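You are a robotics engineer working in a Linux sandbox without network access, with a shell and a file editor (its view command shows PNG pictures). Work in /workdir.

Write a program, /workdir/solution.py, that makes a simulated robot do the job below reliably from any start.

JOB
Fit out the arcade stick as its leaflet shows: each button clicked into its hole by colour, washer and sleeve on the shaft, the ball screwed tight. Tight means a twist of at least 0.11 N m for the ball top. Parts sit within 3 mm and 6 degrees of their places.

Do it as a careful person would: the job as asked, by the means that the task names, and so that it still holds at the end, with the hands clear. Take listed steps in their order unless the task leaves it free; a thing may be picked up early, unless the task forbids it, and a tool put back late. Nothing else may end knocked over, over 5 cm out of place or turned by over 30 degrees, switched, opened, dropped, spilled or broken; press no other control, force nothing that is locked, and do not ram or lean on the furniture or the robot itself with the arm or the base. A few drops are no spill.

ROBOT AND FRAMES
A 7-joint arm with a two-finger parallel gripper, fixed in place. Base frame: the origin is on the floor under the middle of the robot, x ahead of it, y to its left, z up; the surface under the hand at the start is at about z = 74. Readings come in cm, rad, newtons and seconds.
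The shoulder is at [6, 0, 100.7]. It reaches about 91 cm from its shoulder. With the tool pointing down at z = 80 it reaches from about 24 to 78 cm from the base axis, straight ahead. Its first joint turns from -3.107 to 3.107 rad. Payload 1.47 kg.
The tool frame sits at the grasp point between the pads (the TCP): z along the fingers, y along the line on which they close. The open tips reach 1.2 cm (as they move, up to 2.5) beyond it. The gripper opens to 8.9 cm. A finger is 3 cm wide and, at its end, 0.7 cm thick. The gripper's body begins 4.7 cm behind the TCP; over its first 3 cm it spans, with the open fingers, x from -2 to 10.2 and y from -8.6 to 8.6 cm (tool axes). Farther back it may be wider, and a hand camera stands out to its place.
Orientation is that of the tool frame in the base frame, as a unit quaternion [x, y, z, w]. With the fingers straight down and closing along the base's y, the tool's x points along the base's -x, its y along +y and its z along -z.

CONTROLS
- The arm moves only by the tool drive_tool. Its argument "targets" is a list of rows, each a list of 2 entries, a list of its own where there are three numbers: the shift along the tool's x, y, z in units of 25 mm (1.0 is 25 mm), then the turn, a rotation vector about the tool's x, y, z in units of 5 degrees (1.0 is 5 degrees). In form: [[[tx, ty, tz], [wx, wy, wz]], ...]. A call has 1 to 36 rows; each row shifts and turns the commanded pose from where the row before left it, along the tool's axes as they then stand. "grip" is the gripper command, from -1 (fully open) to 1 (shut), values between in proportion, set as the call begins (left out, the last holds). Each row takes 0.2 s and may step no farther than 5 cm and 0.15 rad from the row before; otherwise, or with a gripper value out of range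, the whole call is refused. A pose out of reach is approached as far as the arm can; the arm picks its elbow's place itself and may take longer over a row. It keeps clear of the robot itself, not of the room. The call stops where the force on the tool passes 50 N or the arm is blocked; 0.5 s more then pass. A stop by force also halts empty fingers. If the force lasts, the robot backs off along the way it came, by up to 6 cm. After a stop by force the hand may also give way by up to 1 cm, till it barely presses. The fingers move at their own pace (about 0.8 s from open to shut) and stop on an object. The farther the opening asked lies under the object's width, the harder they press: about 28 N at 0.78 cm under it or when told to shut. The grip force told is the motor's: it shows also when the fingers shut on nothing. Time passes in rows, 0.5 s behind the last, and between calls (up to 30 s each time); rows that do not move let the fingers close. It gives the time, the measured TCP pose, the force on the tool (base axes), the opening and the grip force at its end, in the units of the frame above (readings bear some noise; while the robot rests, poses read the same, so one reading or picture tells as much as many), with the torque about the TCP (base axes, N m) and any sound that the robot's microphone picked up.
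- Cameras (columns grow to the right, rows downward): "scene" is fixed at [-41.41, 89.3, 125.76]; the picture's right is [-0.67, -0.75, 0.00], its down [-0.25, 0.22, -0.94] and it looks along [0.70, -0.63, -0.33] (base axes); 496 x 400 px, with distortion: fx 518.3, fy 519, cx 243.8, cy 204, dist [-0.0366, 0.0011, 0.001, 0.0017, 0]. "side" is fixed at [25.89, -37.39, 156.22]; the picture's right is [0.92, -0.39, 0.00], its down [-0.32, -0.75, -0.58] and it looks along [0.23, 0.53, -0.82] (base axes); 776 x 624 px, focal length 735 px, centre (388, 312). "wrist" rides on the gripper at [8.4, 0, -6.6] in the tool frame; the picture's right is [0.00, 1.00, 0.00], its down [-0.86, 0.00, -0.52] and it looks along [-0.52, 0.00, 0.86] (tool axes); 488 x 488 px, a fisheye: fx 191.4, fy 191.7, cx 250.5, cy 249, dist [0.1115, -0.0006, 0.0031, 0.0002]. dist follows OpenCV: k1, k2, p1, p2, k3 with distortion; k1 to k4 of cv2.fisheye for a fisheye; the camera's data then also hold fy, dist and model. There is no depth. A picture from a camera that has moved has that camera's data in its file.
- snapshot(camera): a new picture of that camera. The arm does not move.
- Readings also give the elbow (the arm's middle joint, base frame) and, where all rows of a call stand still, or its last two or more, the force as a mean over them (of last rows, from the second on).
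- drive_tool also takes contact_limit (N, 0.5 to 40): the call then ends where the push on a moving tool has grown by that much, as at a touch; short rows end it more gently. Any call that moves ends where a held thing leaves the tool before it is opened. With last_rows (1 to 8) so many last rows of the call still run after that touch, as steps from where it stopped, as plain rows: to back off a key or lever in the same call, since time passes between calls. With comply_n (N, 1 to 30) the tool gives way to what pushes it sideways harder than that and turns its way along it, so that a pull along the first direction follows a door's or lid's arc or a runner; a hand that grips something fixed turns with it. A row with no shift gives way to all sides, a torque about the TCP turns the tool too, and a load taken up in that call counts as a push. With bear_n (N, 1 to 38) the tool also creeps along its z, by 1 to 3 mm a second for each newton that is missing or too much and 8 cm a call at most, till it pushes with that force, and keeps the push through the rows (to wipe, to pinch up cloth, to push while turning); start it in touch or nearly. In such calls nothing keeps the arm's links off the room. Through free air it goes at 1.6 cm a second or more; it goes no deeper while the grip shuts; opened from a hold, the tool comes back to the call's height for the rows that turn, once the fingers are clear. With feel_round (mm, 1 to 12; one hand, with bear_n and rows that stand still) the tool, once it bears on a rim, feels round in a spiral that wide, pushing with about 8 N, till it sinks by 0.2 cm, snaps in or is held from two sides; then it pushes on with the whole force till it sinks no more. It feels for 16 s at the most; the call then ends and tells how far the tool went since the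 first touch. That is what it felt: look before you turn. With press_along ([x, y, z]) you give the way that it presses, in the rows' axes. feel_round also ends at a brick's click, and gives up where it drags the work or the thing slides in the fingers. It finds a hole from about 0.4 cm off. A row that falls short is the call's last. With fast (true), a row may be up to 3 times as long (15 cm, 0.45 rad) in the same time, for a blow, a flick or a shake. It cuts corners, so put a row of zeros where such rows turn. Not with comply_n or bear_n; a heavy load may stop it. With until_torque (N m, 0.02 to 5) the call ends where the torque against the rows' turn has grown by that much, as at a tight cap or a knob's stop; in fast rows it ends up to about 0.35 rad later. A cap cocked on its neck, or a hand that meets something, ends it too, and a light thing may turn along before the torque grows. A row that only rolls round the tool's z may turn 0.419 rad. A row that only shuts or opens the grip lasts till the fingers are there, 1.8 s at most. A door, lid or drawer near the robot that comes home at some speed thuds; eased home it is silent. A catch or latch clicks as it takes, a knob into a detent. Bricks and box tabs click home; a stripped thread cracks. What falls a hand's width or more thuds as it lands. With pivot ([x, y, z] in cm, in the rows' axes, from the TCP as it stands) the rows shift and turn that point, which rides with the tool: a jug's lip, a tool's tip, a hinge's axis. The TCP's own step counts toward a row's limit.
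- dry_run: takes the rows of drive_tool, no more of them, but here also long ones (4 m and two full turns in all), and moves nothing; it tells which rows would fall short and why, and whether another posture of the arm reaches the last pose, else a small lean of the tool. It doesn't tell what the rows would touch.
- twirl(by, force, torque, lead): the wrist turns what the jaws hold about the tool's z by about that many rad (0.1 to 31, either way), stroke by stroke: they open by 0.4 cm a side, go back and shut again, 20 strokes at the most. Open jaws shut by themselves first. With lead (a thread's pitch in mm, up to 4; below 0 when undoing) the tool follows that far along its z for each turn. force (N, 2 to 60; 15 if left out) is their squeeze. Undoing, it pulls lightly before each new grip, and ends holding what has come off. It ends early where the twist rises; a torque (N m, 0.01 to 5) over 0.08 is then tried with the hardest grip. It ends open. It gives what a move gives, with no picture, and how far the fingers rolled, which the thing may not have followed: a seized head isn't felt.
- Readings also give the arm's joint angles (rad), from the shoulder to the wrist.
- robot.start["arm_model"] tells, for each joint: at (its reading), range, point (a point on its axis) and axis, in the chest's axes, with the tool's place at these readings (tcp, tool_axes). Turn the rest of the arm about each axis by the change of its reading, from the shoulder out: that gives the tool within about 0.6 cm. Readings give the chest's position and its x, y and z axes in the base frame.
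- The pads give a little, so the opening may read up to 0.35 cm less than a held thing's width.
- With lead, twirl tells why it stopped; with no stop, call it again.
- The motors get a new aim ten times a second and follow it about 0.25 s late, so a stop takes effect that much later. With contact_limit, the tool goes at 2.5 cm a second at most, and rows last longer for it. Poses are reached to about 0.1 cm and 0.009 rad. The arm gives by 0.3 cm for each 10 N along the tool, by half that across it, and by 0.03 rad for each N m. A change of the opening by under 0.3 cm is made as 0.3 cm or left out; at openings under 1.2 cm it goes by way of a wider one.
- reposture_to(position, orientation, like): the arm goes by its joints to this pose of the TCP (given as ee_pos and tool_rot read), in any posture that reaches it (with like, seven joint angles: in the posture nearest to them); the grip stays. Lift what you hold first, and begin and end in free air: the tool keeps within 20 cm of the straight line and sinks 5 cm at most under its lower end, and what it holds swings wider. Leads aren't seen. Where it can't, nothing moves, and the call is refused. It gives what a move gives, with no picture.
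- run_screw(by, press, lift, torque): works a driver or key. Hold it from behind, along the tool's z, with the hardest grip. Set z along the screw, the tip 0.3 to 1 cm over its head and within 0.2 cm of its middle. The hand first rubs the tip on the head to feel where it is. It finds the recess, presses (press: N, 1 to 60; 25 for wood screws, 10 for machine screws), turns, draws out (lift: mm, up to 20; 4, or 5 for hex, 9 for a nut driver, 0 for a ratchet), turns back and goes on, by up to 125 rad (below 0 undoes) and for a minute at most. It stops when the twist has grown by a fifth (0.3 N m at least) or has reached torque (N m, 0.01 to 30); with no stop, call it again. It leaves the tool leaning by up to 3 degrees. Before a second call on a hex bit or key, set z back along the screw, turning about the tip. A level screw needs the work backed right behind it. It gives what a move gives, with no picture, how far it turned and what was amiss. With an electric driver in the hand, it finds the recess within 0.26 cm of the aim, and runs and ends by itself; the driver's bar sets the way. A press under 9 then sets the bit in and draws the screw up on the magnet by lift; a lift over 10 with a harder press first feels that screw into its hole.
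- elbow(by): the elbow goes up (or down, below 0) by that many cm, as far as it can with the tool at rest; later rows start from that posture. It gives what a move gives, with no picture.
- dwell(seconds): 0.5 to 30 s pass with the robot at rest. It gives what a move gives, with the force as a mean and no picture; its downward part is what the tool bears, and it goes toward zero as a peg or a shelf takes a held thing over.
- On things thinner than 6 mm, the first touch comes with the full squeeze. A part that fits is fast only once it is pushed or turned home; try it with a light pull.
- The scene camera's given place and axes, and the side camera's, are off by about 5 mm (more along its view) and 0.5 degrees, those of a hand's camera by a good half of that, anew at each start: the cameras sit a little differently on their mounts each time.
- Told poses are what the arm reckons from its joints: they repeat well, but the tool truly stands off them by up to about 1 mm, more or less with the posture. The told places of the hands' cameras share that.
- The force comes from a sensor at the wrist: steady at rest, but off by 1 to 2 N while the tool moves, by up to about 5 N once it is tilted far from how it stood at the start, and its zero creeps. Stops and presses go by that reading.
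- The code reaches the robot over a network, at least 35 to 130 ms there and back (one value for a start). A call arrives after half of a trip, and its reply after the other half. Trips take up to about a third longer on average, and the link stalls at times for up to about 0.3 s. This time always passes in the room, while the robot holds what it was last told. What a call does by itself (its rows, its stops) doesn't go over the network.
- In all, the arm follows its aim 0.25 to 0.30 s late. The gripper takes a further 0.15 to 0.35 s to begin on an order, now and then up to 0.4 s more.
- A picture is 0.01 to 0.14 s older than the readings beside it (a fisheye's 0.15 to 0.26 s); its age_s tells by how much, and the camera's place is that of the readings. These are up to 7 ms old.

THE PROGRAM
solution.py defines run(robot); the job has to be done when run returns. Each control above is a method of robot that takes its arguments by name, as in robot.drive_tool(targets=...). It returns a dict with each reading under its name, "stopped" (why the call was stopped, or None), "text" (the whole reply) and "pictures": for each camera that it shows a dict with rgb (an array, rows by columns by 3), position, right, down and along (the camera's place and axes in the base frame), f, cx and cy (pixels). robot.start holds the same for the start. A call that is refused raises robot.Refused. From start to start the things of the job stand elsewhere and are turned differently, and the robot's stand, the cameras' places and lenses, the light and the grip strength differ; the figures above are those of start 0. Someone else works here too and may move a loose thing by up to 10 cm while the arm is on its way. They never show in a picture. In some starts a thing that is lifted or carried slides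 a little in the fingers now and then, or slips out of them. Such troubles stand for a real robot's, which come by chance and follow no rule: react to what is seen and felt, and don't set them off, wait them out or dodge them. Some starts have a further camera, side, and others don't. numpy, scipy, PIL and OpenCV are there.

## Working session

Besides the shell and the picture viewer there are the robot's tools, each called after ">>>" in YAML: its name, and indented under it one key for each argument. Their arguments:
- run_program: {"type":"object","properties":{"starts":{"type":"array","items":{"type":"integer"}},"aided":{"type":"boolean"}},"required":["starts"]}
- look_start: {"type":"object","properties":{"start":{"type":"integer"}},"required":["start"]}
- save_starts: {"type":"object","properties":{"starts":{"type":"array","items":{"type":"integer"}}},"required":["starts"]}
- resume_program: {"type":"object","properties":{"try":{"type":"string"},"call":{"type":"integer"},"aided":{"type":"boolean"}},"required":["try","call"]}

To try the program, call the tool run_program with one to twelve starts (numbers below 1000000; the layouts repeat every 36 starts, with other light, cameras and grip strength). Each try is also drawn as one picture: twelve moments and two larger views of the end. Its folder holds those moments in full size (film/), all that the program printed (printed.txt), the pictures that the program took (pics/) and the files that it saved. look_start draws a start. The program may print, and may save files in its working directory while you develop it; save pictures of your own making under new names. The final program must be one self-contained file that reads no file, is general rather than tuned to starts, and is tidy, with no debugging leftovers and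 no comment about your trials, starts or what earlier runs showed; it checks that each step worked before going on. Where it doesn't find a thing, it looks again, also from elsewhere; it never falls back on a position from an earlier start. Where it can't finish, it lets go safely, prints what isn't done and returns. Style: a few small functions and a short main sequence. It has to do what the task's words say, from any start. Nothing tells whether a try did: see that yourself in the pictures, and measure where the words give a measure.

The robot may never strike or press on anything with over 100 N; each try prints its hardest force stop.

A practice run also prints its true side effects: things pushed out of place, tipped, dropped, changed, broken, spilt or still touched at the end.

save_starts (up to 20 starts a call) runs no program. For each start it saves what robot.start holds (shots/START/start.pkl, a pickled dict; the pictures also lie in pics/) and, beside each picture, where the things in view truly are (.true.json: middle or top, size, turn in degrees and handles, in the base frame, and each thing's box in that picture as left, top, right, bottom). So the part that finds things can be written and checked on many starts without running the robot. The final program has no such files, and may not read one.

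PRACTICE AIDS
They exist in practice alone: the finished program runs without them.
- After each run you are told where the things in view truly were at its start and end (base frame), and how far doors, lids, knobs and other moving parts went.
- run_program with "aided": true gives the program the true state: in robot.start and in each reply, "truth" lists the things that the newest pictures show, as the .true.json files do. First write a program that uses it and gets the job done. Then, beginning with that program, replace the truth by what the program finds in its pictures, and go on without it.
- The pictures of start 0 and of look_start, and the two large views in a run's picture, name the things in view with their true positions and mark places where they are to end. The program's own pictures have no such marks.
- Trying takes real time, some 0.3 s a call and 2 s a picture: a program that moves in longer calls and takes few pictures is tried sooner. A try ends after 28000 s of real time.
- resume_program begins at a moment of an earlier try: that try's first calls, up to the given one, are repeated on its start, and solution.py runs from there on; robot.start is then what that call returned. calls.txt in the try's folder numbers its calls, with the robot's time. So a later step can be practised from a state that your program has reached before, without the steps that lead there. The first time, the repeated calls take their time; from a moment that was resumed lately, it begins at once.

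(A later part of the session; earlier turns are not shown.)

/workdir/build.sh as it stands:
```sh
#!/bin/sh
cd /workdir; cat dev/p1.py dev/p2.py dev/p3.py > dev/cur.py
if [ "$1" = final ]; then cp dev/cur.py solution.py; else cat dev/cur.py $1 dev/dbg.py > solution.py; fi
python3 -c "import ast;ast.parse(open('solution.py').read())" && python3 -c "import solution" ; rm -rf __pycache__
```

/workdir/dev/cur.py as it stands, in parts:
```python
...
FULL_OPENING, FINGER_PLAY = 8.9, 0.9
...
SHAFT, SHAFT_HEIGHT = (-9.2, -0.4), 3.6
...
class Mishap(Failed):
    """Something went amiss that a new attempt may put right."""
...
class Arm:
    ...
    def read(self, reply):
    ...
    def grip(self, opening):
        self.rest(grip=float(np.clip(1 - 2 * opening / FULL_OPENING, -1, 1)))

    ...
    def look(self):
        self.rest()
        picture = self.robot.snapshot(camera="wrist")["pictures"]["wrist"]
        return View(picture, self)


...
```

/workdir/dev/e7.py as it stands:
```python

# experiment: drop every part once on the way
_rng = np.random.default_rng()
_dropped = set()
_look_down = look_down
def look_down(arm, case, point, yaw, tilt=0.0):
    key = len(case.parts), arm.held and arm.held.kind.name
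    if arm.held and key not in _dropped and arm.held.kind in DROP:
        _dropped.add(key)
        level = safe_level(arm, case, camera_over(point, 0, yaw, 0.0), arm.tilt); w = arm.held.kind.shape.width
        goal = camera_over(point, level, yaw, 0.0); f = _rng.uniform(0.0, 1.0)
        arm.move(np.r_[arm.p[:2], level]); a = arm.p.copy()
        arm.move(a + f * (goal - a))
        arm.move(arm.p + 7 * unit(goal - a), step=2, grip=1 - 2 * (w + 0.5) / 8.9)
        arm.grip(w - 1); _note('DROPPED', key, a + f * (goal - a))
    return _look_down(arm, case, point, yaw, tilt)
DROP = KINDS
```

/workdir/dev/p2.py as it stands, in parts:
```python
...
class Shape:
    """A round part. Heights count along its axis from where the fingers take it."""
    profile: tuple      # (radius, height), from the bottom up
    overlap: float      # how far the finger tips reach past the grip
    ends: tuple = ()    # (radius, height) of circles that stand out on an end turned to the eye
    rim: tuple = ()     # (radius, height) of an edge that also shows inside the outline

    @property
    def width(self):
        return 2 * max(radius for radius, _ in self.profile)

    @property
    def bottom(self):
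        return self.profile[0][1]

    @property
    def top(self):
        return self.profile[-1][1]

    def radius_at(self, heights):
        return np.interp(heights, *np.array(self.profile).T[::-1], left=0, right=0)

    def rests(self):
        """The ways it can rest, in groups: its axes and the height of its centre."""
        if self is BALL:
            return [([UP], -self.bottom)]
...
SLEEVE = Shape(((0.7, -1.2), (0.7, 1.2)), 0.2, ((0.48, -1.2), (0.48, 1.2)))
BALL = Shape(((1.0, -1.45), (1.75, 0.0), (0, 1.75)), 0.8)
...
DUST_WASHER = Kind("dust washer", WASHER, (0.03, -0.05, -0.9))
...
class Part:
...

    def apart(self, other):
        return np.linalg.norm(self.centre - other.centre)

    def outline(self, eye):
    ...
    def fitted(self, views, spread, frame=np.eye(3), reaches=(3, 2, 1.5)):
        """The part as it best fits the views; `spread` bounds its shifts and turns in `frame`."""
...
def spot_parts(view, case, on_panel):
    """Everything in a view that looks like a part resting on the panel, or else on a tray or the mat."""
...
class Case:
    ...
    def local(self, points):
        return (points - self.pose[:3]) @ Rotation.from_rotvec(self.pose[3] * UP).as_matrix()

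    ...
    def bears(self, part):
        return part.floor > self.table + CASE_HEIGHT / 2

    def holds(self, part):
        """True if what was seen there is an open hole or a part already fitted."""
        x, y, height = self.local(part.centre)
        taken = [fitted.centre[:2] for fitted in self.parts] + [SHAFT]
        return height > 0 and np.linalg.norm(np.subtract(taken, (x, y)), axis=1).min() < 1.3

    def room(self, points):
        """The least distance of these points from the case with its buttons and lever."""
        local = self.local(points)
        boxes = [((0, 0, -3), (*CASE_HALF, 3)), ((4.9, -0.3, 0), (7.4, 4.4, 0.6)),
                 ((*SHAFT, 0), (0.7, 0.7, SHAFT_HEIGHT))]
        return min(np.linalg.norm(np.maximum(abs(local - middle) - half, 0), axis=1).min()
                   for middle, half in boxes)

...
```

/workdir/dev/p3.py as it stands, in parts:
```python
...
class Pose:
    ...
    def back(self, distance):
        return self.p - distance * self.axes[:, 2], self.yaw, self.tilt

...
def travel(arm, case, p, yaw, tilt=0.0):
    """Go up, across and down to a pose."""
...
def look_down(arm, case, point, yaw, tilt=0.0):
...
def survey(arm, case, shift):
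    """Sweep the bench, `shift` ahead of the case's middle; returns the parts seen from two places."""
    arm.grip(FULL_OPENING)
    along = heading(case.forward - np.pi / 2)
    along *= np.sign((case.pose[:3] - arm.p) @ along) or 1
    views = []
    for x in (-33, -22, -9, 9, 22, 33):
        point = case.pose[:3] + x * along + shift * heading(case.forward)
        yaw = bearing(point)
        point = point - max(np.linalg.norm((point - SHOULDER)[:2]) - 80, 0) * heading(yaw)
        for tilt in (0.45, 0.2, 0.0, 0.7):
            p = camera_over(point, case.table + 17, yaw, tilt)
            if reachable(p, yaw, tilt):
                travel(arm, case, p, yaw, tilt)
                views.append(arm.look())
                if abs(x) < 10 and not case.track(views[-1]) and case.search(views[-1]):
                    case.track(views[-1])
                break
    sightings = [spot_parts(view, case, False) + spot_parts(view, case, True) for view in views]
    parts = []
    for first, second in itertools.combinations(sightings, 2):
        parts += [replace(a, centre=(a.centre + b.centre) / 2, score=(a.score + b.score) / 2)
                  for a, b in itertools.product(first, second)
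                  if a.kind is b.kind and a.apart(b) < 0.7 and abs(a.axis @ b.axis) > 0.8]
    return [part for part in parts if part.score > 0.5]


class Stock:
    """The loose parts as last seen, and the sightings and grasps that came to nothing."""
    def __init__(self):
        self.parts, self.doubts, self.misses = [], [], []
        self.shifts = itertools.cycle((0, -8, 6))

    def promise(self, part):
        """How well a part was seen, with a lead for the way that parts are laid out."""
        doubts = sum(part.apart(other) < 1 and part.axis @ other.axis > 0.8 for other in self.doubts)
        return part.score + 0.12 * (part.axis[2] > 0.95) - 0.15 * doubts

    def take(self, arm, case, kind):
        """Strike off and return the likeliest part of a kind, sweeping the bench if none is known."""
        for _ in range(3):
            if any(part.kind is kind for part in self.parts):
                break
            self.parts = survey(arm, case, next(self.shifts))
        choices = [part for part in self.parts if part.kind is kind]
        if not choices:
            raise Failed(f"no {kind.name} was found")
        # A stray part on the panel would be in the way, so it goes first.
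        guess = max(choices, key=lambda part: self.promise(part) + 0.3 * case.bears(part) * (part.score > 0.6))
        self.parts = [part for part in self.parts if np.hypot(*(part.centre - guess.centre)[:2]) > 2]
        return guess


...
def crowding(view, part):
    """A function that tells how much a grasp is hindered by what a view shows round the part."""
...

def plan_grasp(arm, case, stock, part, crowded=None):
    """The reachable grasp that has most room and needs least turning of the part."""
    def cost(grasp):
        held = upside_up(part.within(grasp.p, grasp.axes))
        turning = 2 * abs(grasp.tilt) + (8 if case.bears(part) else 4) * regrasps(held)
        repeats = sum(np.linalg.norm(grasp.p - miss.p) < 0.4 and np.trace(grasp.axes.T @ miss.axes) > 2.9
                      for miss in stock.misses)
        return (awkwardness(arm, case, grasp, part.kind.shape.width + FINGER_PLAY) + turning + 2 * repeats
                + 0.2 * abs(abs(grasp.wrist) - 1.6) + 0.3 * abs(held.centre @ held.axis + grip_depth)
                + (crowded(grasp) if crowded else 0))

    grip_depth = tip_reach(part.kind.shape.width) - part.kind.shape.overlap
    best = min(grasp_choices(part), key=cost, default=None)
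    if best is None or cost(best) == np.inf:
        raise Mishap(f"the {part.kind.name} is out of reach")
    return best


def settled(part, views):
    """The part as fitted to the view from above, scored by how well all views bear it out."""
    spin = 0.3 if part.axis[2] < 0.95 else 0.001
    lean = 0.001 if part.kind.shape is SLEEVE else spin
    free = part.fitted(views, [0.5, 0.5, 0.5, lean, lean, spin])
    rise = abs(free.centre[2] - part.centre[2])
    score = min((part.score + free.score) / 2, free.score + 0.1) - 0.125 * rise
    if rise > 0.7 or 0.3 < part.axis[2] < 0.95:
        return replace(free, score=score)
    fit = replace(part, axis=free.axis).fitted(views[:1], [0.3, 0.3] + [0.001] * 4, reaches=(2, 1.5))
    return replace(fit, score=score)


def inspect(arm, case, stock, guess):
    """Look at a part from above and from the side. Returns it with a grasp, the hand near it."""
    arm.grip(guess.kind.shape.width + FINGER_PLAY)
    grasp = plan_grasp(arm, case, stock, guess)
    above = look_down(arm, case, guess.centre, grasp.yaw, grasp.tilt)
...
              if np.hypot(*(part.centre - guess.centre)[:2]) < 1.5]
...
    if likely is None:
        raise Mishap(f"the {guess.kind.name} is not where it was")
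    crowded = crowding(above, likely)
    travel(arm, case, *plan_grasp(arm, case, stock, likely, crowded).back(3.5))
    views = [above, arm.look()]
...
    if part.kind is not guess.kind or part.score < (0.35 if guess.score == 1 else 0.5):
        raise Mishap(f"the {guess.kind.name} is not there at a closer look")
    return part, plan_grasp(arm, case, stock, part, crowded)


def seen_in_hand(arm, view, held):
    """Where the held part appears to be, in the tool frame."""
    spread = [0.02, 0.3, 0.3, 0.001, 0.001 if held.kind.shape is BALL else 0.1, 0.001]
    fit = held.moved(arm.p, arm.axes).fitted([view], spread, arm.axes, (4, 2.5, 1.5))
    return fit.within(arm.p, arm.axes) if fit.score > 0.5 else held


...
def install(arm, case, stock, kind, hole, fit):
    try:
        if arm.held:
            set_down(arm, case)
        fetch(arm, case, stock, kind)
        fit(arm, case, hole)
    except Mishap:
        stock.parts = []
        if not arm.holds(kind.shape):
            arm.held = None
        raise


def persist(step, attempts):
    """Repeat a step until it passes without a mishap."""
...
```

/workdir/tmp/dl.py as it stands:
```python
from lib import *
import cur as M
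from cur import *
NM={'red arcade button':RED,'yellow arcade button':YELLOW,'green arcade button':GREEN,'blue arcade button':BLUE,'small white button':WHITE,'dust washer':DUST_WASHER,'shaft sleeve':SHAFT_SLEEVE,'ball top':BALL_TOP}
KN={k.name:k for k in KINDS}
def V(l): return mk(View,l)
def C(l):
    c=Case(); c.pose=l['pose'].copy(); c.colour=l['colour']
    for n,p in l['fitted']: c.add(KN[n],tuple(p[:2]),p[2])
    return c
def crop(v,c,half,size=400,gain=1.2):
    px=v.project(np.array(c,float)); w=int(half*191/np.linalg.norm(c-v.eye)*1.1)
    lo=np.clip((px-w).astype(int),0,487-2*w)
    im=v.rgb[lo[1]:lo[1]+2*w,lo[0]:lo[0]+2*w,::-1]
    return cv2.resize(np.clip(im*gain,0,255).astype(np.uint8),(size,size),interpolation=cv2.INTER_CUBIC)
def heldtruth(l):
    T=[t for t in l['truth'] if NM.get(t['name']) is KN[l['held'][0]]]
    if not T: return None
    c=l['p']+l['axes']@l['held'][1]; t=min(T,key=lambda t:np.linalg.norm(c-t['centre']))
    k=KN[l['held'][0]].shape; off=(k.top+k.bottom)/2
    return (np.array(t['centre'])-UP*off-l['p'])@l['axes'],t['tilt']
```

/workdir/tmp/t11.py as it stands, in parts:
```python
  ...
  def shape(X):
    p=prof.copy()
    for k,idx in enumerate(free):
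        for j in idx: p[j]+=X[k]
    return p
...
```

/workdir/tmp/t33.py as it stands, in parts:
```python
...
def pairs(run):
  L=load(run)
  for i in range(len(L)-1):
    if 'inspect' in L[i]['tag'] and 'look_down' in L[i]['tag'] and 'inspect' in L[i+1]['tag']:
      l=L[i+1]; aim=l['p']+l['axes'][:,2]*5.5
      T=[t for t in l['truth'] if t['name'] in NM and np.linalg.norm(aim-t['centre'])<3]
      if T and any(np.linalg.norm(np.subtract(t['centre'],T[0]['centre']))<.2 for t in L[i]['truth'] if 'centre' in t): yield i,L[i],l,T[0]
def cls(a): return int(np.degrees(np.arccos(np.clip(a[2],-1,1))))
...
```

```bash
cd /workdir && python3 - <<'E'
p='/workdir/dev/p2.py'; s=open(p).read()
def rep(a,b):
    global s
    assert a in s,a
    s=s.replace(a,b)
rep("""    def apart(self, other):
        return np.linalg.norm(self.centre - other.centre)
""","""    @property
    def middle(self):
        return self.centre + self.axis * (self.kind.shape.bottom + self.kind.shape.top) / 2

    @property
    def lean(self):
        return np.arccos(np.clip(self.axis[2], -1, 1))

    def apart(self, other):
        return np.linalg.norm(self.middle - other.middle)
""")
rep(s[s.index("    def holds(self, part):"):s.index("    def room(self")],'''    def holds(self, part):
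        """True if what was seen there is the lever or a part already fitted."""
        x, y, height = self.local(part.middle)
        taken = [(fitted.centre[:2], 2.0) for fitted in self.parts if fitted.kind is not DUST_WASHER]
        return height > 0 and any(np.hypot(*np.subtract(spot, (x, y))) < reach for spot, reach in taken + [(SHAFT, 1.1)])

''')
open(p,'w').write(s)
p='/workdir/dev/p3.py'; s=open(p).read()
rep("""        parts += [replace(a, centre=(a.centre + b.centre) / 2, score=(a.score + b.score) / 2)
                  for a, b in itertools.product(first, second)
                  if a.kind is b.kind and a.apart(b) < 0.7 and abs(a.axis @ b.axis) > 0.8]
""","""        parts += [replace(a if a.score > b.score else b, score=(a.score + b.score) / 2 - 0.1 * a.apart(b))
                  for a, b in itertools.product(first, second) if a.kind is b.kind and a.apart(b) < 0.9]
""")
rep("if part.score > 0.5]","if part.score > 0.47]")
rep("part.score + 0.12 * (part.axis[2] > 0.95)","part.score + 0.05 * (part.lean < 0.1)")
rep("0.3 * case.bears(part) * (part.score > 0.6))","0.4 * (self.spilt and case.bears(part)))")
rep("        self.shifts = itertools","        self.spilt = False\n        self.shifts = itertools")
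rep("self.parts = [part for part in self.parts if np.hypot(*(part.centre - guess.centre)[:2]) > 2]","self.parts = [part for part in self.parts if part.apart(guess) > 2]")
rep(s[s.index("def settled("):s.index("def seen_in_hand(")],'''def settled(part, views):
    """The part as fitted to the view from above, scored by how well all views bear it out."""
    standing = abs(part.axis[2]) > 0.95
    lean = 0.001 if part.kind.shape in (BALL, SLEEVE) else 0.2
    free = part.fitted(views, [0.5, 0.5, 0.5, lean, lean, 0.001 if standing else 0.3])
    rise, sway = abs(free.centre[2] - part.centre[2]), abs(free.lean - part.lean)
    score = 0.35 * part.score + 0.65 * free.score - 0.125 * rise - 0.1 * sway
    if rise > 0.6 or sway > 0.3 or 0.3 < part.axis[2] < 0.95:
        return replace(free, score=score)
    resting = part if standing else replace(part, axis=free.axis)
    return replace(resting.fitted(views[:1], [0.3, 0.3] + [0.001] * 4, reaches=(2, 1.5)), score=score)


def inspect(arm, case, stock, guess):
    """Look at a part from above and from the side. Returns it with a grasp, the hand near it."""
    arm.grip(guess.kind.shape.width + FINGER_PLAY)
    grasp = plan_grasp(arm, case, stock, guess)
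    above = look_down(arm, case, guess.middle, grasp.yaw, grasp.tilt)
    rivals = [part for part in spot_parts(above, case, case.bears(guess)) if part.apart(guess) < 1.7]
    likely = max((part for part in rivals if part.kind is guess.kind), key=stock.promise, default=None)
    if likely is None:
        raise Mishap(f"the {guess.kind.name} is not where it was")
    travel(arm, case, *plan_grasp(arm, case, stock, likely, above).back(3.5))
    views = [above, arm.look()]
    part = max((settled(rival, views) for rival in rivals), key=stock.promise)
    if part.kind is not guess.kind or part.score < (0.4 if case.bears(guess) else 0.5):
        raise Mishap(f"the {guess.kind.name} is not there at a closer look")
    return part, plan_grasp(arm, case, stock, part, above)


''')
rep("def plan_grasp(arm, case, stock, part, crowded=None):","def plan_grasp(arm, case, stock, part, view=None):")
rep("(crowded(grasp) if crowded else 0))","(crowded(grasp) if view else 0))")
rep("    grip_depth = tip_reach","    crowded = view and crowding(view, part)\n    grip_depth = tip_reach")
rep("""        stock.parts = []
        if not arm.holds(kind.shape):
            arm.held = None
        raise
""","""        stock.parts = []
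        stock.spilt |= arm.held is not None
        if not arm.holds(kind.shape):
            arm.held = None
        raise
    stock.spilt = False
""")
open(p,'w').write(s)
E
./build.sh dev/e7.py; cat > tmp/t36.py <<'E'
from t33 import *
from multiprocessing import Pool
def job(run):
  out=[]
  for i,a,b,t in pairs(run):
      c=C(a); views=[V(a),V(b)]; R=[settled(p,views) for p in spot_parts(views[0],c,t['centre'][2]>79) if np.linalg.norm(p.middle-t['centre'])<1.7]
      ok=lambda p:p.kind is NM[t['name']] and abs(cls(p.axis)-t['tilt'])<22
      sc=Stock().promise
      T=max([sc(p) for p in R if ok(p)],default=0); F=max([sc(p) for p in R if not ok(p)],default=0); p=max(R,key=sc)
      out.append((round(float(T-F),2),round(float(T),2),run,i,t['name'][:6],t['tilt'],cls(p.axis),(p.middle-t['centre']).round(1).tolist()))
  return out
if __name__=='__main__':
  runs=[d[5:] for k in sys.argv[1:] for d in sorted(glob.glob(f'runs/{k}*'))]
  D=sum(Pool(2).map(job,runs),[])
  for d in sorted(D)[:12]: print(d)
  print([d[2:] for d in D if d[5]<5 and d[6]>0], len(D))
E
OMP_NUM_THREADS=1 python3 tmp/t36.py 010 011 012
```

```text
(-0.13, 0.47, '012_start22', 106, 'blue a', 180, 0, [0.2, 0.5, 0.0])
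(-0.01, 0.43, '012_start22', 43, 'yellow', 0, 78, [0.7, 0.3, 0.1])
(0.02, 0.79, '010_start6', 30, 'ball t', 0, 0, [0.0, -0.1, -0.1])
(0.04, 0.57, '012_start22', 36, 'yellow', 0, 0, [0.4, -0.4, -0.0])
(0.09, 0.87, '011_start12', 76, 'ball t', 0, 0, [0.0, 0.0, -0.0])
(0.09, 0.87, '011_start9', 12, 'red ar', 0, 0, [-0.1, 0.1, -0.1])
(0.1, 0.84, '011_start3', 37, 'red ar', 0, 0, [0.0, 0.1, 0.0])
(0.1, 0.89, '012_start15', 30, 'red ar', 0, 0, [-0.0, -0.0, -0.0])
(0.11, 0.88, '011_start7', 12, 'red ar', 0, 0, [-0.1, -0.1, -0.0])
(0.11, 0.88, '011_start7', 42, 'red ar', 0, 0, [-0.1, -0.1, -0.0])
(0.11, 0.91, '011_start12', 12, 'red ar', 0, 0, [0.0, 0.0, -0.0])
(0.11, 0.91, '012_start22', 12, 'red ar', 0, 0, [-0.0, -0.0, 0.0])
[('012_start22', 43, 'yellow', 0, 78, [0.7, 0.3, 0.1])] 158
```

```bash
cd /workdir && cat build.sh && wc -l dev/p*.py && cat dev/p1.py
```

```text
#!/bin/sh
cd /workdir; cat dev/p1.py dev/p2.py dev/p3.py > dev/cur.py
if [ "$1" = final ]; then cp dev/cur.py solution.py; else cat dev/cur.py $1 dev/dbg.py > solution.py; fi
python3 -c "import ast;ast.parse(open('solution.py').read())" && python3 -c "import solution" ; rm -rf __pycache__
  295 dev/p1.py
  278 dev/p2.py
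   78 dev/p2_old.py
  196 dev/p2a.py
  548 dev/p3.py
  465 dev/p3_old.py
 1860 total
"""Fit out the arcade stick: nine buttons, dust washer, shaft sleeve and ball top.

Lengths are in cm, angles in rad. Everything is found with the wrist camera, whose
mounting error is first measured on the hole pattern of the case.
"""
import itertools
from dataclasses import dataclass, replace
from functools import cache

import cv2
import numpy as np
from scipy.ndimage import gaussian_filter1d, map_coordinates, maximum_filter
from scipy.optimize import least_squares
from scipy.spatial.transform import Rotation

UP = np.array([0.0, 0.0, 1.0])

# The robot: shoulder, and the camera's place in the tool frame.
SHOULDER = np.array([6.0, 0.0, 100.7])
CAMERA = np.array([8.4, 0.0, -6.6])
FULL_OPENING, FINGER_PLAY = 8.9, 0.9
TILT_RANGE = (-0.87, 1.2)
TABLE_GUESS = 74.0

# The case: x runs from the lever to the buttons, y towards the START button.
CASE_HALF = np.array([15.0, 10.0])
CASE_HEIGHT, BUTTON_HEIGHT = 5.8, 0.9
SHAFT, SHAFT_HEIGHT = (-9.2, -0.4), 3.6
BIG_HOLES = [(-0.8, 1.0), (3.0, 2.4), (6.8, 2.4), (10.6, 1.8),
             (-0.8, -3.0), (3.0, -1.6), (6.8, -1.6), (10.6, -2.2)]
START_HOLE = (-1.8, 7.2)
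FREE_SPOTS = [(-9.0, -6.8), (7.5, 7.0), (3.0, -7.0), (-9.0, 6.5)]
TRAY_FLOOR, RAIL_HEIGHT = 0.4, 1.2


class Failed(Exception):
    """A step could not be done."""


class Mishap(Failed):
    """Something went amiss that a new attempt may put right."""


# ---------------------------------------------------------------- geometry

def unit(v):
    return v / np.maximum(np.linalg.norm(v, axis=-1, keepdims=True), 1e-9)


def wrap(angle):
    return (angle + np.pi) % (2 * np.pi) - np.pi


def heading(angle):
    return np.stack([np.cos(angle), np.sin(angle), 0 * angle], -1)


def bearing(p):
    """Direction of a point as seen from the shoulder."""
    return np.arctan2(p[1] - SHOULDER[1], p[0] - SHOULDER[0])


def tool_axes(yaw, tilt=0.0):
    """Fingers down with the camera on the side `yaw`; a positive tilt raises the camera."""
    upright = np.column_stack([heading(yaw), heading(yaw - np.pi / 2), -UP])
    return upright @ Rotation.from_rotvec([0, tilt, 0]).as_matrix()


def tip_reach(opening):
    """How far the finger tips stand beyond the TCP."""
    return np.interp(opening, [0, 1.4, 3.3, 4.5, 6.0, 8.9], [2.47, 2.53, 2.5, 2.37, 2.14, 1.27])


def reachable(p, yaw, tilt=0.0):
    """True if the arm gets there unstretched and with its last joint clear of the stops."""
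    along = tool_axes(yaw, tilt)[:, 2]
    flange = p - 24.7 * along - SHOULDER
    stretch = np.hypot(flange @ along, np.linalg.norm(np.cross(flange, along)) - 7.6)
    return 17 < stretch < 63.8 and abs(wrap(yaw - bearing(p))) < 2.6


def ring(centre, radius, count=40):
    """Points and tangents of a level circle."""
    angles = np.linspace(0, 2 * np.pi, count, endpoint=False)
    return centre + radius * heading(angles), heading(angles + np.pi / 2)


def frame_round(axis):
    """Some set of axes whose third one is `axis`."""
    axis = unit(axis)
    first = unit(np.cross(np.eye(3)[abs(axis).argmin()], axis))
    return np.column_stack([first, np.cross(axis, first), axis])


def box_corners(xs, ys, zs):
    return np.array(list(itertools.product(xs, ys, zs)), float)


def join(pieces):
    return tuple(np.concatenate(column) for column in zip(*pieces))


# ---------------------------------------------------------------- the arm

class Arm:
    """Keeps the last readings and moves the tool in base coordinates."""

    def __init__(self, robot):
        self.robot = robot
        self.mount = np.zeros(6)
        self.heard = ""
        self.held = self.sight = None
        self.read(robot.start)

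    def read(self, reply):
        self.p = np.array(reply["ee_pos"], float)
        self.axes = Rotation.from_quat(reply["tool_rot"]).as_matrix()
        self.yaw = np.arctan2(self.axes[0, 1], -self.axes[1, 1])
        self.tilt = np.arctan2(self.axes[:, 2] @ heading(self.yaw), -self.axes[2, 2])
        self.opening = reply["opening"]
        self.stopped = reply["stopped"]
        self.heard += str(reply.get("heard") or "")
        self.reply = reply
        return not self.stopped

    def drive(self, rows, **options):
        return self.read(self.robot.drive_tool(targets=rows, **options))

    def rest(self, rows=1, **options):
        return self.drive([[[0, 0, 0], [0, 0, 0]]] * rows, **options)

    def grip(self, opening):
        self.rest(grip=float(np.clip(1 - 2 * opening / FULL_OPENING, -1, 1)))

    def move(self, p, yaw=None, tilt=None, step=3.0, **options):
        """Go straight to a pose, turning the way that the last joint allows. False if stopped."""
        yaw = self.yaw if yaw is None else yaw
        tilt = self.tilt if tilt is None else tilt
        turn = (wrap(yaw - bearing(p)) - wrap(self.yaw - bearing(self.p))
                + wrap(bearing(p) - bearing(self.p)))
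        swing = np.hypot(turn, tilt - self.tilt)
        count = int(max(np.linalg.norm(p - self.p) / step, swing / 0.12)) + 1
        rows, axes = [], self.axes
        for share in np.arange(1, count + 1) / count:
            goal = tool_axes(self.yaw + share * turn, self.tilt + share * (tilt - self.tilt))
            shift = (p - self.p) @ axes / count / 2.5
            spin = Rotation.from_matrix(axes.T @ goal).as_rotvec(degrees=True) / 5
            rows.append([shift.tolist(), spin.tolist()])
            axes = goal
        return all(self.drive(rows[i:i + 36], **options) for i in range(0, count, 36))

    def holds(self, shape, slack=0.8):
        """True if the fingers, told to squeeze, are kept about as far apart as that shape is wide."""
        return -slack < self.opening - shape.width < 0.15

    def look(self):
        self.rest()
        picture = self.robot.snapshot(camera="wrist")["pictures"]["wrist"]
        return View(picture, self)


# ---------------------------------------------------------------- pictures

def tint(log_rgb):
    red, green, blue = np.moveaxis(log_rgb, -1, 0)
    return np.stack([red - green, blue - green, (red + green + blue) / 3], -1)


class View:
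    """A picture of the wrist camera, with the camera's pose and the hand masked out."""

    def __init__(self, picture, arm):
        self.rgb = picture["rgb"].astype(np.float32)
        self.focal = np.array([picture["f"], picture["fy"]])
        self.centre = np.array([picture["cx"], picture["cy"]])
        self.lens = np.r_[np.array(picture["dist"])[::-1], 1]
        self.told_eye = np.array(picture["position"], float)
        self.told_axes = Rotation.from_matrix(
            np.array([picture[key] for key in ("right", "down", "along")])).as_matrix()
        self.tool, self.tool_axes = arm.p, arm.axes
        self.remount(arm.mount)
        self.clear = np.zeros(self.rgb.shape[:2], np.uint8)
        cv2.circle(self.clear, self.centre.astype(int).tolist(), len(self.clear) // 2 - 10, 1, -1)
        half, tip = arm.opening / 2, tip_reach(arm.opening)
        for side in (-1, 1):
            self.hide(box_corners((-1.6, 1.6), side * (half + np.array([-0.1, 0.9])), (-2, tip + 0.1)))
            self.hide(box_corners((-1.6, 1.8), side * (half + np.array([0, 2.2])), (-4, tip - 2)))
            self.hide(box_corners((-1.6, 1.8), side * (half + np.array([0, 5])), (-6, tip - 4.5)))
        self.clear[int(self.project(self.tool + self.tool_axes @ [2.2, 0, -4.3])[1]):] = 0

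    def remount(self, mount):
        """Correct the told pose by a shift and a turn in the camera's own axes."""
        self.eye = self.told_eye + mount[:3] @ self.told_axes
        self.axes = Rotation.from_rotvec(mount[3:]).as_matrix() @ self.told_axes

    def hide(self, tool_points):
        pixels = self.project(self.tool + tool_points @ self.tool_axes.T)
        cv2.fillConvexPoly(self.clear, cv2.convexHull(pixels.astype(np.int32)), 0)

    def project(self, points):
        q = (points - self.eye) @ self.axes.T
        off_axis = np.maximum(np.hypot(q[..., 0], q[..., 1]), 1e-9)
        angle = np.arctan2(off_axis, q[..., 2])
        bent = angle * np.polyval(self.lens, angle ** 2)
        return q[..., :2] * (bent / off_axis)[..., None] * self.focal + self.centre

    def crossing(self, points, height):
        """Where the sight lines through these points cross a level plane."""
        rays = points - self.eye
        return self.eye + rays * (height - self.eye[2]) / rays[..., 2:]

    def sample(self, pixels):
        return np.maximum(cv2.remap(self.rgb, pixels.astype(np.float32), None, cv2.INTER_CUBIC), 0)

    def shows(self, pixels):
        return map_coordinates(self.clear, [pixels[..., 1], pixels[..., 0]], order=0) > 0

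    def edges(self, points, tangents, reach):
        """The strongest edge across each point: its pixel, normal and contrast (0 if hidden)."""
        pixels = self.project(points)
        normals = unit(self.project(points + 0.01 * tangents) - pixels)[:, ::-1] * [1, -1]
        offsets = np.arange(-reach - 2, reach + 2.01, 0.25)
        light = (self.sample(pixels[:, None] + normals[:, None] * offsets[:, None]) / 255) ** 2.2
        slopes = np.linalg.norm(gaussian_filter1d(light, 2.5, axis=1, order=1), axis=2)
        slopes *= 1.8 / (light.mean((1, 2))[:, None] + 0.005)
        best = slopes[:, 8:-8].argmax(1) + 8
        before, peak, after = (slopes[np.arange(len(best)), best + i] for i in (-1, 0, 1))
        fine = np.clip((before - after) / np.minimum(before - 2 * peak + after, -1e-9) / 2, -1, 1)
        found = pixels + normals * (offsets[best] + fine / 4)[:, None]
        return found, normals, peak * (peak >= np.maximum(before, after)) * self.shows(pixels)


class Plan:
    """A view redrawn on a level plane, to search it for outlines of known size."""

    def __init__(self, view, centre, half, cell):
        steps = np.arange(-half, half, cell)
        self.cell = cell
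        self.points = centre + np.stack([*np.meshgrid(steps, steps), np.zeros((len(steps),) * 2)], -1)
        pixels = view.project(self.points)
        self.log = np.log(view.sample(pixels) + 12)
        gy, gx = np.gradient(cv2.GaussianBlur(self.log, None, 0.8), cell, axis=(0, 1))
        slope = gx + 1j * gy
        self.field = (slope ** 2).sum(2) / ((abs(slope) ** 2).sum(2) + 0.3 ** 2) * view.shows(pixels)

    def mean(self, width):
        """The log colour, averaged over squares of that width."""
        return cv2.blur(self.log, (int(width / self.cell) | 1,) * 2)

    def match(self, points, tangents):
        """For every cell, how well the edges run along this outline (at most 1)."""
        cells = np.round(points[:, :2] / self.cell).astype(int)
        size = abs(cells).max()
        kernel = np.zeros((2 * size + 1,) * 2, complex)
        np.add.at(kernel, tuple((cells + size).T[::-1]), -(tangents[:, 0] + 1j * tangents[:, 1]) ** 2)
        kernel /= (tangents[:, :2] ** 2).sum()
        return sum(cv2.filter2D(part(self.field).astype(np.float32), -1, part(kernel),
                                borderType=cv2.BORDER_CONSTANT) for part in (np.real, np.imag))

    def peaks(self, score, least, count):
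        """The best local maxima of a score map, as index pairs."""
        rows, columns = np.nonzero((score == maximum_filter(score, int(2 / self.cell))) & (score > least))
        order = np.argsort(-score[rows, columns])[:count]
        return list(zip(rows[order], columns[order]))


def fit_edges(views, outline, place, start, spread, reaches=(3, 2, 1.5)):
    """Adjust parameters until a model's edges lie on those of the pictures.

    outline(x, view) gives the model's points and tangents, place(x, view, points) puts them
    into the room. Returns the parameters and, per view, the share of points on an edge.
    """
    x = start = np.array(start, float)
    for reach in reaches:
        marks = []
        for view in views:
            points, tangents = outline(x, view)
            placed = place(x, view, points)
            found, normals, contrast = view.edges(placed, place(x, view, points + tangents) - placed, reach)
            marks.append((view, points, found, normals, np.clip(contrast / 0.06 - 0.25, 0, 1),
                          view.shows(view.project(placed))))

        def gaps(x):
            return [np.sum((view.project(place(x, view, points)) - found) * normals, 1)
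                    for view, points, found, normals, _, _ in marks]

        def residuals(x):
            softened = [mark[4] * np.sign(gap) * np.sqrt(np.log1p((gap / (0.25 * reach)) ** 2))
                        for mark, gap in zip(marks, gaps(x))]
            return np.concatenate(softened + [(x - start) / spread])

        x = least_squares(residuals, x, x_scale=spread, max_nfev=15).x
    shares = [np.sum((mark[4] > 0.2) & (abs(gap) < 1.1)) / max(mark[5].sum(), 0.4 * len(gap), 1)
              for mark, gap in zip(marks, gaps(x))]
    return x, np.array(shares)
```

```bash
cd /workdir && cat dev/p2.py
```

```text
# ---------------------------------------------------------------- the parts

@dataclass(frozen=True)
class Shape:
    """A round part. Heights count along its axis from where the fingers take it."""
    profile: tuple      # (radius, height), from the bottom up
    overlap: float      # how far the finger tips reach past the grip
    ends: tuple = ()    # (radius, height) of circles that stand out on an end turned to the eye
    rim: tuple = ()     # (radius, height) of an edge that also shows inside the outline

    @property
    def width(self):
        return 2 * max(radius for radius, _ in self.profile)

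    @property
    def bottom(self):
        return self.profile[0][1]

    @property
    def top(self):
        return self.profile[-1][1]

    def radius_at(self, heights):
        return np.interp(heights, *np.array(self.profile).T[::-1], left=0, right=0)

    def rests(self):
        """The ways it can rest, in groups: its axes and the height of its centre."""
        if self is BALL:
            return [([UP], -self.bottom)]
        if self is WASHER:
            return [([UP], -self.bottom), ([UP], RAIL_HEIGHT - TRAY_FLOOR - self.bottom)]
        lying = heading(np.arange(0, 2 * np.pi, np.pi / 10))
        if self is SLEEVE:
            return [([UP], -self.bottom), (lying[:10], self.width / 2)]
        return [([UP], -self.bottom), ([-UP], self.top), (unit(lying + 0.1 * UP), self.width / 2),
                (unit(lying[::2] + 0.75 * UP), self.width / 2)]

    def outline(self, eye):
        """Points and tangents of the edges seen from `eye`, all in the part's own frame."""
        if self is BALL:
            radius, distance = self.width / 2, np.linalg.norm(eye)
            circle = ring(UP * radius ** 2 / distance, radius * np.sqrt(1 - (radius / distance) ** 2))
            return tuple(vectors @ frame_round(eye).T for vectors in circle)
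        ends = [(radius, height) for radius, height in self.ends if np.sign(height) * unit(eye)[2] > 0.35]
        pieces = [ring(height * UP, radius) for radius, height in self.profile
                  if all(abs(height - end) > 0.2 for _, end in ends)]
        heights = np.arange(self.bottom + 0.3, self.top - 0.2, 0.15)
        heights = heights[self.radius_at(heights + 0.1) == self.radius_at(heights - 0.1)]
        radii = self.radius_at(heights)
        spread = np.arccos(radii / np.maximum(np.hypot(*eye[:2]), radii))
        for side in (-spread, spread):
            points = radii[:, None] * heading(np.arctan2(eye[1], eye[0]) + side) + heights[:, None] * UP
            pieces.append((points, 0 * points + UP))
        points, tangents = join(pieces)
        steps = np.arange(-4, 4, 0.06)
        probes = points[:, None] + unit(eye - points)[:, None] * steps[:, None]
        solid = np.hypot(probes[..., 0], probes[..., 1]) < self.radius_at(probes[..., 2]) - 0.015
        if self.rim:
            solid[np.ix_(points[:, 2] == self.rim[1], steps < 0)] = False
        contour = points[~solid.any(1)], tangents[~solid.any(1)]
        return join([contour] + [ring(height * UP, radius) for radius, height in ends])

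    def outline_at(self, centre, axis, eye):
        own = frame_round(axis)
        points, tangents = self.outline((eye - centre) @ own)
        return centre + points @ own.T, tangents @ own.T


def button_shape(radius):
    return Shape(((radius - 0.3, -2.08), (radius - 0.18, -1.9), (radius - 0.18, -0.08), (radius, -0.05),
                  (radius, 0.11), (radius - 0.34, 0.3), (radius - 0.34, 0.58), (radius / 2, 0.76)),
                 0.5, ((radius - 0.3, -2.08),), (radius, 0.11))


BUTTON, SMALL_BUTTON = button_shape(1.66), button_shape(1.35)
WASHER = Shape(((1.9, -0.08), (1.9, 0.08)), 0.35)
SLEEVE = Shape(((0.7, -1.2), (0.7, 1.2)), 0.2, ((0.48, -1.2), (0.48, 1.2)))
BALL = Shape(((1.0, -1.45), (1.75, 0.0), (0, 1.75)), 0.8)


@dataclass(frozen=True)
class Kind:
    """A part of the kit; its tint is log red/green, blue/green and brightness against the panel."""
    name: str
    shape: Shape
    tint: tuple


RED = Kind("red button", BUTTON, (0.85, -0.1, -0.4))
YELLOW = Kind("yellow button", BUTTON, (0.17, -0.8, -0.15))
GREEN = Kind("green button", BUTTON, (-0.52, -0.4, -0.4))
BLUE = Kind("blue button", BUTTON, (-0.32, 0.38, -0.3))
WHITE = Kind("white button", SMALL_BUTTON, (0.03, -0.05, 0.15))
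DUST_WASHER = Kind("dust washer", WASHER, (0.03, -0.05, -0.9))
SHAFT_SLEEVE = Kind("shaft sleeve", SLEEVE, (0.02, -0.06, -0.15))
BALL_TOP = Kind("ball top", BALL, (0.9, -0.1, -0.5))
KINDS = [RED, YELLOW, GREEN, BLUE, WHITE, DUST_WASHER, SHAFT_SLEEVE, BALL_TOP]
LEAFLET_BUTTONS = list(zip([RED, YELLOW, GREEN, BLUE, BLUE, GREEN, RED, YELLOW, WHITE],
                           BIG_HOLES + [START_HOLE]))


@dataclass(eq=False)
class Part:
    kind: Kind
    centre: np.ndarray
    axis: np.ndarray
    score: float = 0.0
    floor: float = 0.0

    def moved(self, origin, axes):
        """The part, given in a frame with this origin and these axes, in the outer frame."""
        return replace(self, centre=origin + axes @ self.centre, axis=axes @ self.axis)

    def within(self, origin, axes):
        return self.moved(-origin @ axes, axes.T)

    @property
    def middle(self):
        return self.centre + self.axis * (self.kind.shape.bottom + self.kind.shape.top) / 2

    @property
    def lean(self):
        return np.arccos(np.clip(self.axis[2], -1, 1))

    def apart(self, other):
        return np.linalg.norm(self.middle - other.middle)

    def outline(self, eye):
        return self.kind.shape.outline_at(self.centre, self.axis, eye)

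    def fitted(self, views, spread, frame=np.eye(3), reaches=(3, 2, 1.5)):
        """The part as it best fits the views; `spread` bounds its shifts and turns in `frame`."""
        own = frame_round(self.axis)

        def pose(x):
            return self.centre + frame @ x[:3], Rotation.from_rotvec(frame @ x[3:]).as_matrix() @ own

        def outline(x, view):
            centre, axes = pose(x)
            return self.kind.shape.outline((view.eye - centre) @ axes)

        def place(x, view, points):
            centre, axes = pose(x)
            return centre + points @ axes.T

        x, shares = fit_edges(views, outline, place, np.zeros(6), np.array(spread), reaches)
        centre, axes = pose(x)
        return replace(self, centre=centre, axis=axes[:, 2], score=shares.min())


def spot_parts(view, case, on_panel):
    """Everything in a view that looks like a part resting on the panel, or else on a tray or the mat."""
    floor = case.pose[2] if on_panel else case.table + TRAY_FLOOR
    drop = view.eye[2] - floor - 1.5
    plan = Plan(view, view.eye - drop * UP, drop, drop / 180)
    over_case = (abs(case.local(view.crossing(plan.points, case.pose[2]))[..., :2]) < CASE_HALF).all(2)
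    parts = []
    for shape in (BUTTON, SMALL_BUTTON, WASHER, SLEEVE, BALL):
        tints = tint(plan.mean(0.75 * shape.width) - case.colour)
        for axes, height in shape.rests():
            centre = np.r_[view.eye[:2], floor + height]
            outlines = [shape.outline_at(centre, axis, view.eye) for axis in axes]
            matches = np.array([plan.match(view.crossing(points, floor + 1.5) - view.eye, tangents)
                                for points, tangents in outlines]) * (over_case == on_panel)
            if shape is SLEEVE and len(axes) == 1:  # a standing sleeve shows its dark bore
                matches *= np.clip((plan.mean(1.4) - plan.mean(0.5)).mean(2) / 0.4, 0, 1)
            for kind in (kind for kind in KINDS if kind.shape is shape):
                unlike = (((tints - kind.tint) / [0.25, 0.25, 0.65]) ** 2).sum(2)
                score = matches.max(0) * np.exp(-unlike ** 2 / 4)
                for row, column in plan.peaks(score, 0.4, 5):
                    best = matches[:, row, column].argmax()
                    found = view.crossing(plan.points[row, column], outlines[best][0][:, 2].mean())
                    part = Part(kind, np.r_[found[:2], centre[2]], axes[best], score[row, column], floor)
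                    parts.append(part if on_panel or not on_mat(view, case, part) else lowered(view, part))
    return [part for part in parts if not case.holds(part)]


def on_mat(view, case, part):
    """True if the part has the blue mat all round it."""
    points = part.outline(view.eye)[0]
    middle = np.r_[part.centre[:2], points[:, 2].mean()]
    around = view.sample(view.project(points + 0.45 * unit(points - middle))[None])[0]
    return np.median(tint(np.log(around + 12) - case.colour) @ [-1, 1, 0]) > 0.2


def lowered(view, part):
    return replace(part, centre=view.crossing(part.centre, part.centre[2] - TRAY_FLOOR), floor=part.floor - TRAY_FLOOR)


# ---------------------------------------------------------------- the case

class Case:
    """The case's pose (x, y, panel height, yaw), its open holes and the parts fitted so far."""

    def __init__(self):
        self.pose = np.array([0, 0, TABLE_GUESS + CASE_HEIGHT, 0])
        self.holes = {**dict.fromkeys(BIG_HOLES, 1.53), START_HOLE: 1.22, SHAFT: 1.11}
        self.parts = []
        self.lever = SHAFT_HEIGHT
        self.colour = None

    @property
    def table(self):
        return self.pose[2] - CASE_HEIGHT

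    @property
    def forward(self):
        """The direction across the case that leads away from the robot."""
        return self.pose[3] + np.pi / 2 * np.sign(np.sin(bearing(self.pose) - self.pose[3]))

    def at(self, spot, height=0.0):
        return self.place(self.pose, None, np.array([*spot, height]))

    def local(self, points):
        return (points - self.pose[:3]) @ Rotation.from_rotvec(self.pose[3] * UP).as_matrix()

    @staticmethod
    def place(pose, view, points):
        return pose[:3] + points @ Rotation.from_rotvec(pose[3] * UP).as_matrix().T

    def outline(self, pose, view):
        points, tangents = join([ring(np.array([*hole, 0]), radius) for hole, radius in self.holes.items()]
                                + [part.outline(self.local(view.eye)) for part in self.parts])
        return points[points[:, 2] >= 0], tangents[points[:, 2] >= 0]

    def add(self, kind, hole, height):
        self.holes.pop(hole, None)
        self.parts.append(Part(kind, np.array([*hole, height]), UP))

    def bears(self, part):
        return part.floor > self.table + CASE_HEIGHT / 2

    def holds(self, part):
        """True if what was seen there is the lever or a part already fitted."""
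        x, y, height = self.local(part.middle)
        taken = [(fitted.centre[:2], 2.0) for fitted in self.parts if fitted.kind is not DUST_WASHER]
        return height > 0 and any(np.hypot(*np.subtract(spot, (x, y))) < reach for spot, reach in taken + [(SHAFT, 1.1)])

    def room(self, points):
        """The least distance of these points from the case with its buttons and lever."""
        local = self.local(points)
        boxes = [((0, 0, -3), (*CASE_HALF, 3)), ((4.9, -0.3, 0), (7.4, 4.4, 0.6)),
                 ((*SHAFT, 0), (0.7, 0.7, SHAFT_HEIGHT))]
        return min(np.linalg.norm(np.maximum(abs(local - middle) - half, 0), axis=1).min()
                   for middle, half in boxes)

    def overhang(self, points):
        """How far these points reach into where the leaflet may lean, close behind the case."""
        ahead = (points - self.pose[:3]) @ heading(self.forward) - 0.55 * (points[:, 2] - self.table)
        return max(ahead.max() - CASE_HALF[1], 0)

    def search(self, view):
        """Look for the pattern of the eight big holes anywhere in a view."""
        plan = Plan(view, np.r_[view.tool[:2], self.pose[2]], 45, 0.15)
        score = np.max([plan.match(*ring(0, radius)) for radius in (1.4, 1.52, 1.64)], 0)
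        spots = np.array([complex(*plan.points[cell][:2]) for cell in plan.peaks(score, 0.4, 40)])
        holes = np.array([complex(*hole) for hole in BIG_HOLES])
        best, pose = 6.0, None
        for (a, b), (i, j) in itertools.product(itertools.permutations(spots, 2), ((0, 3), (4, 7), (1, 7))):
            turn = (b - a) / (holes[j] - holes[i])
            if abs(abs(turn) - 1) < 0.12:
                expected = a + (holes - holes[i]) * turn
                votes = np.exp(-(abs(expected[:, None] - spots).min(1) / 0.5) ** 2).sum()
                if votes > best:
                    middle = expected.mean() - holes.mean() * turn / abs(turn)
                    best, pose = votes, [middle.real, middle.imag, self.pose[2], np.angle(turn)]
        if pose is not None:
            self.pose = np.array(pose)
        return pose is not None

    def track(self, view):
        """Refine the pose in a view. False if the case isn't where it was."""
        pose, shares = fit_edges([view], self.outline, self.place, self.pose, np.array([1, 1, 0.001, 0.1]))
        if shares[0] > 0.55:
            self.pose = np.r_[pose[:2], self.pose[2], pose[3]]
        return shares[0] > 0.55
```

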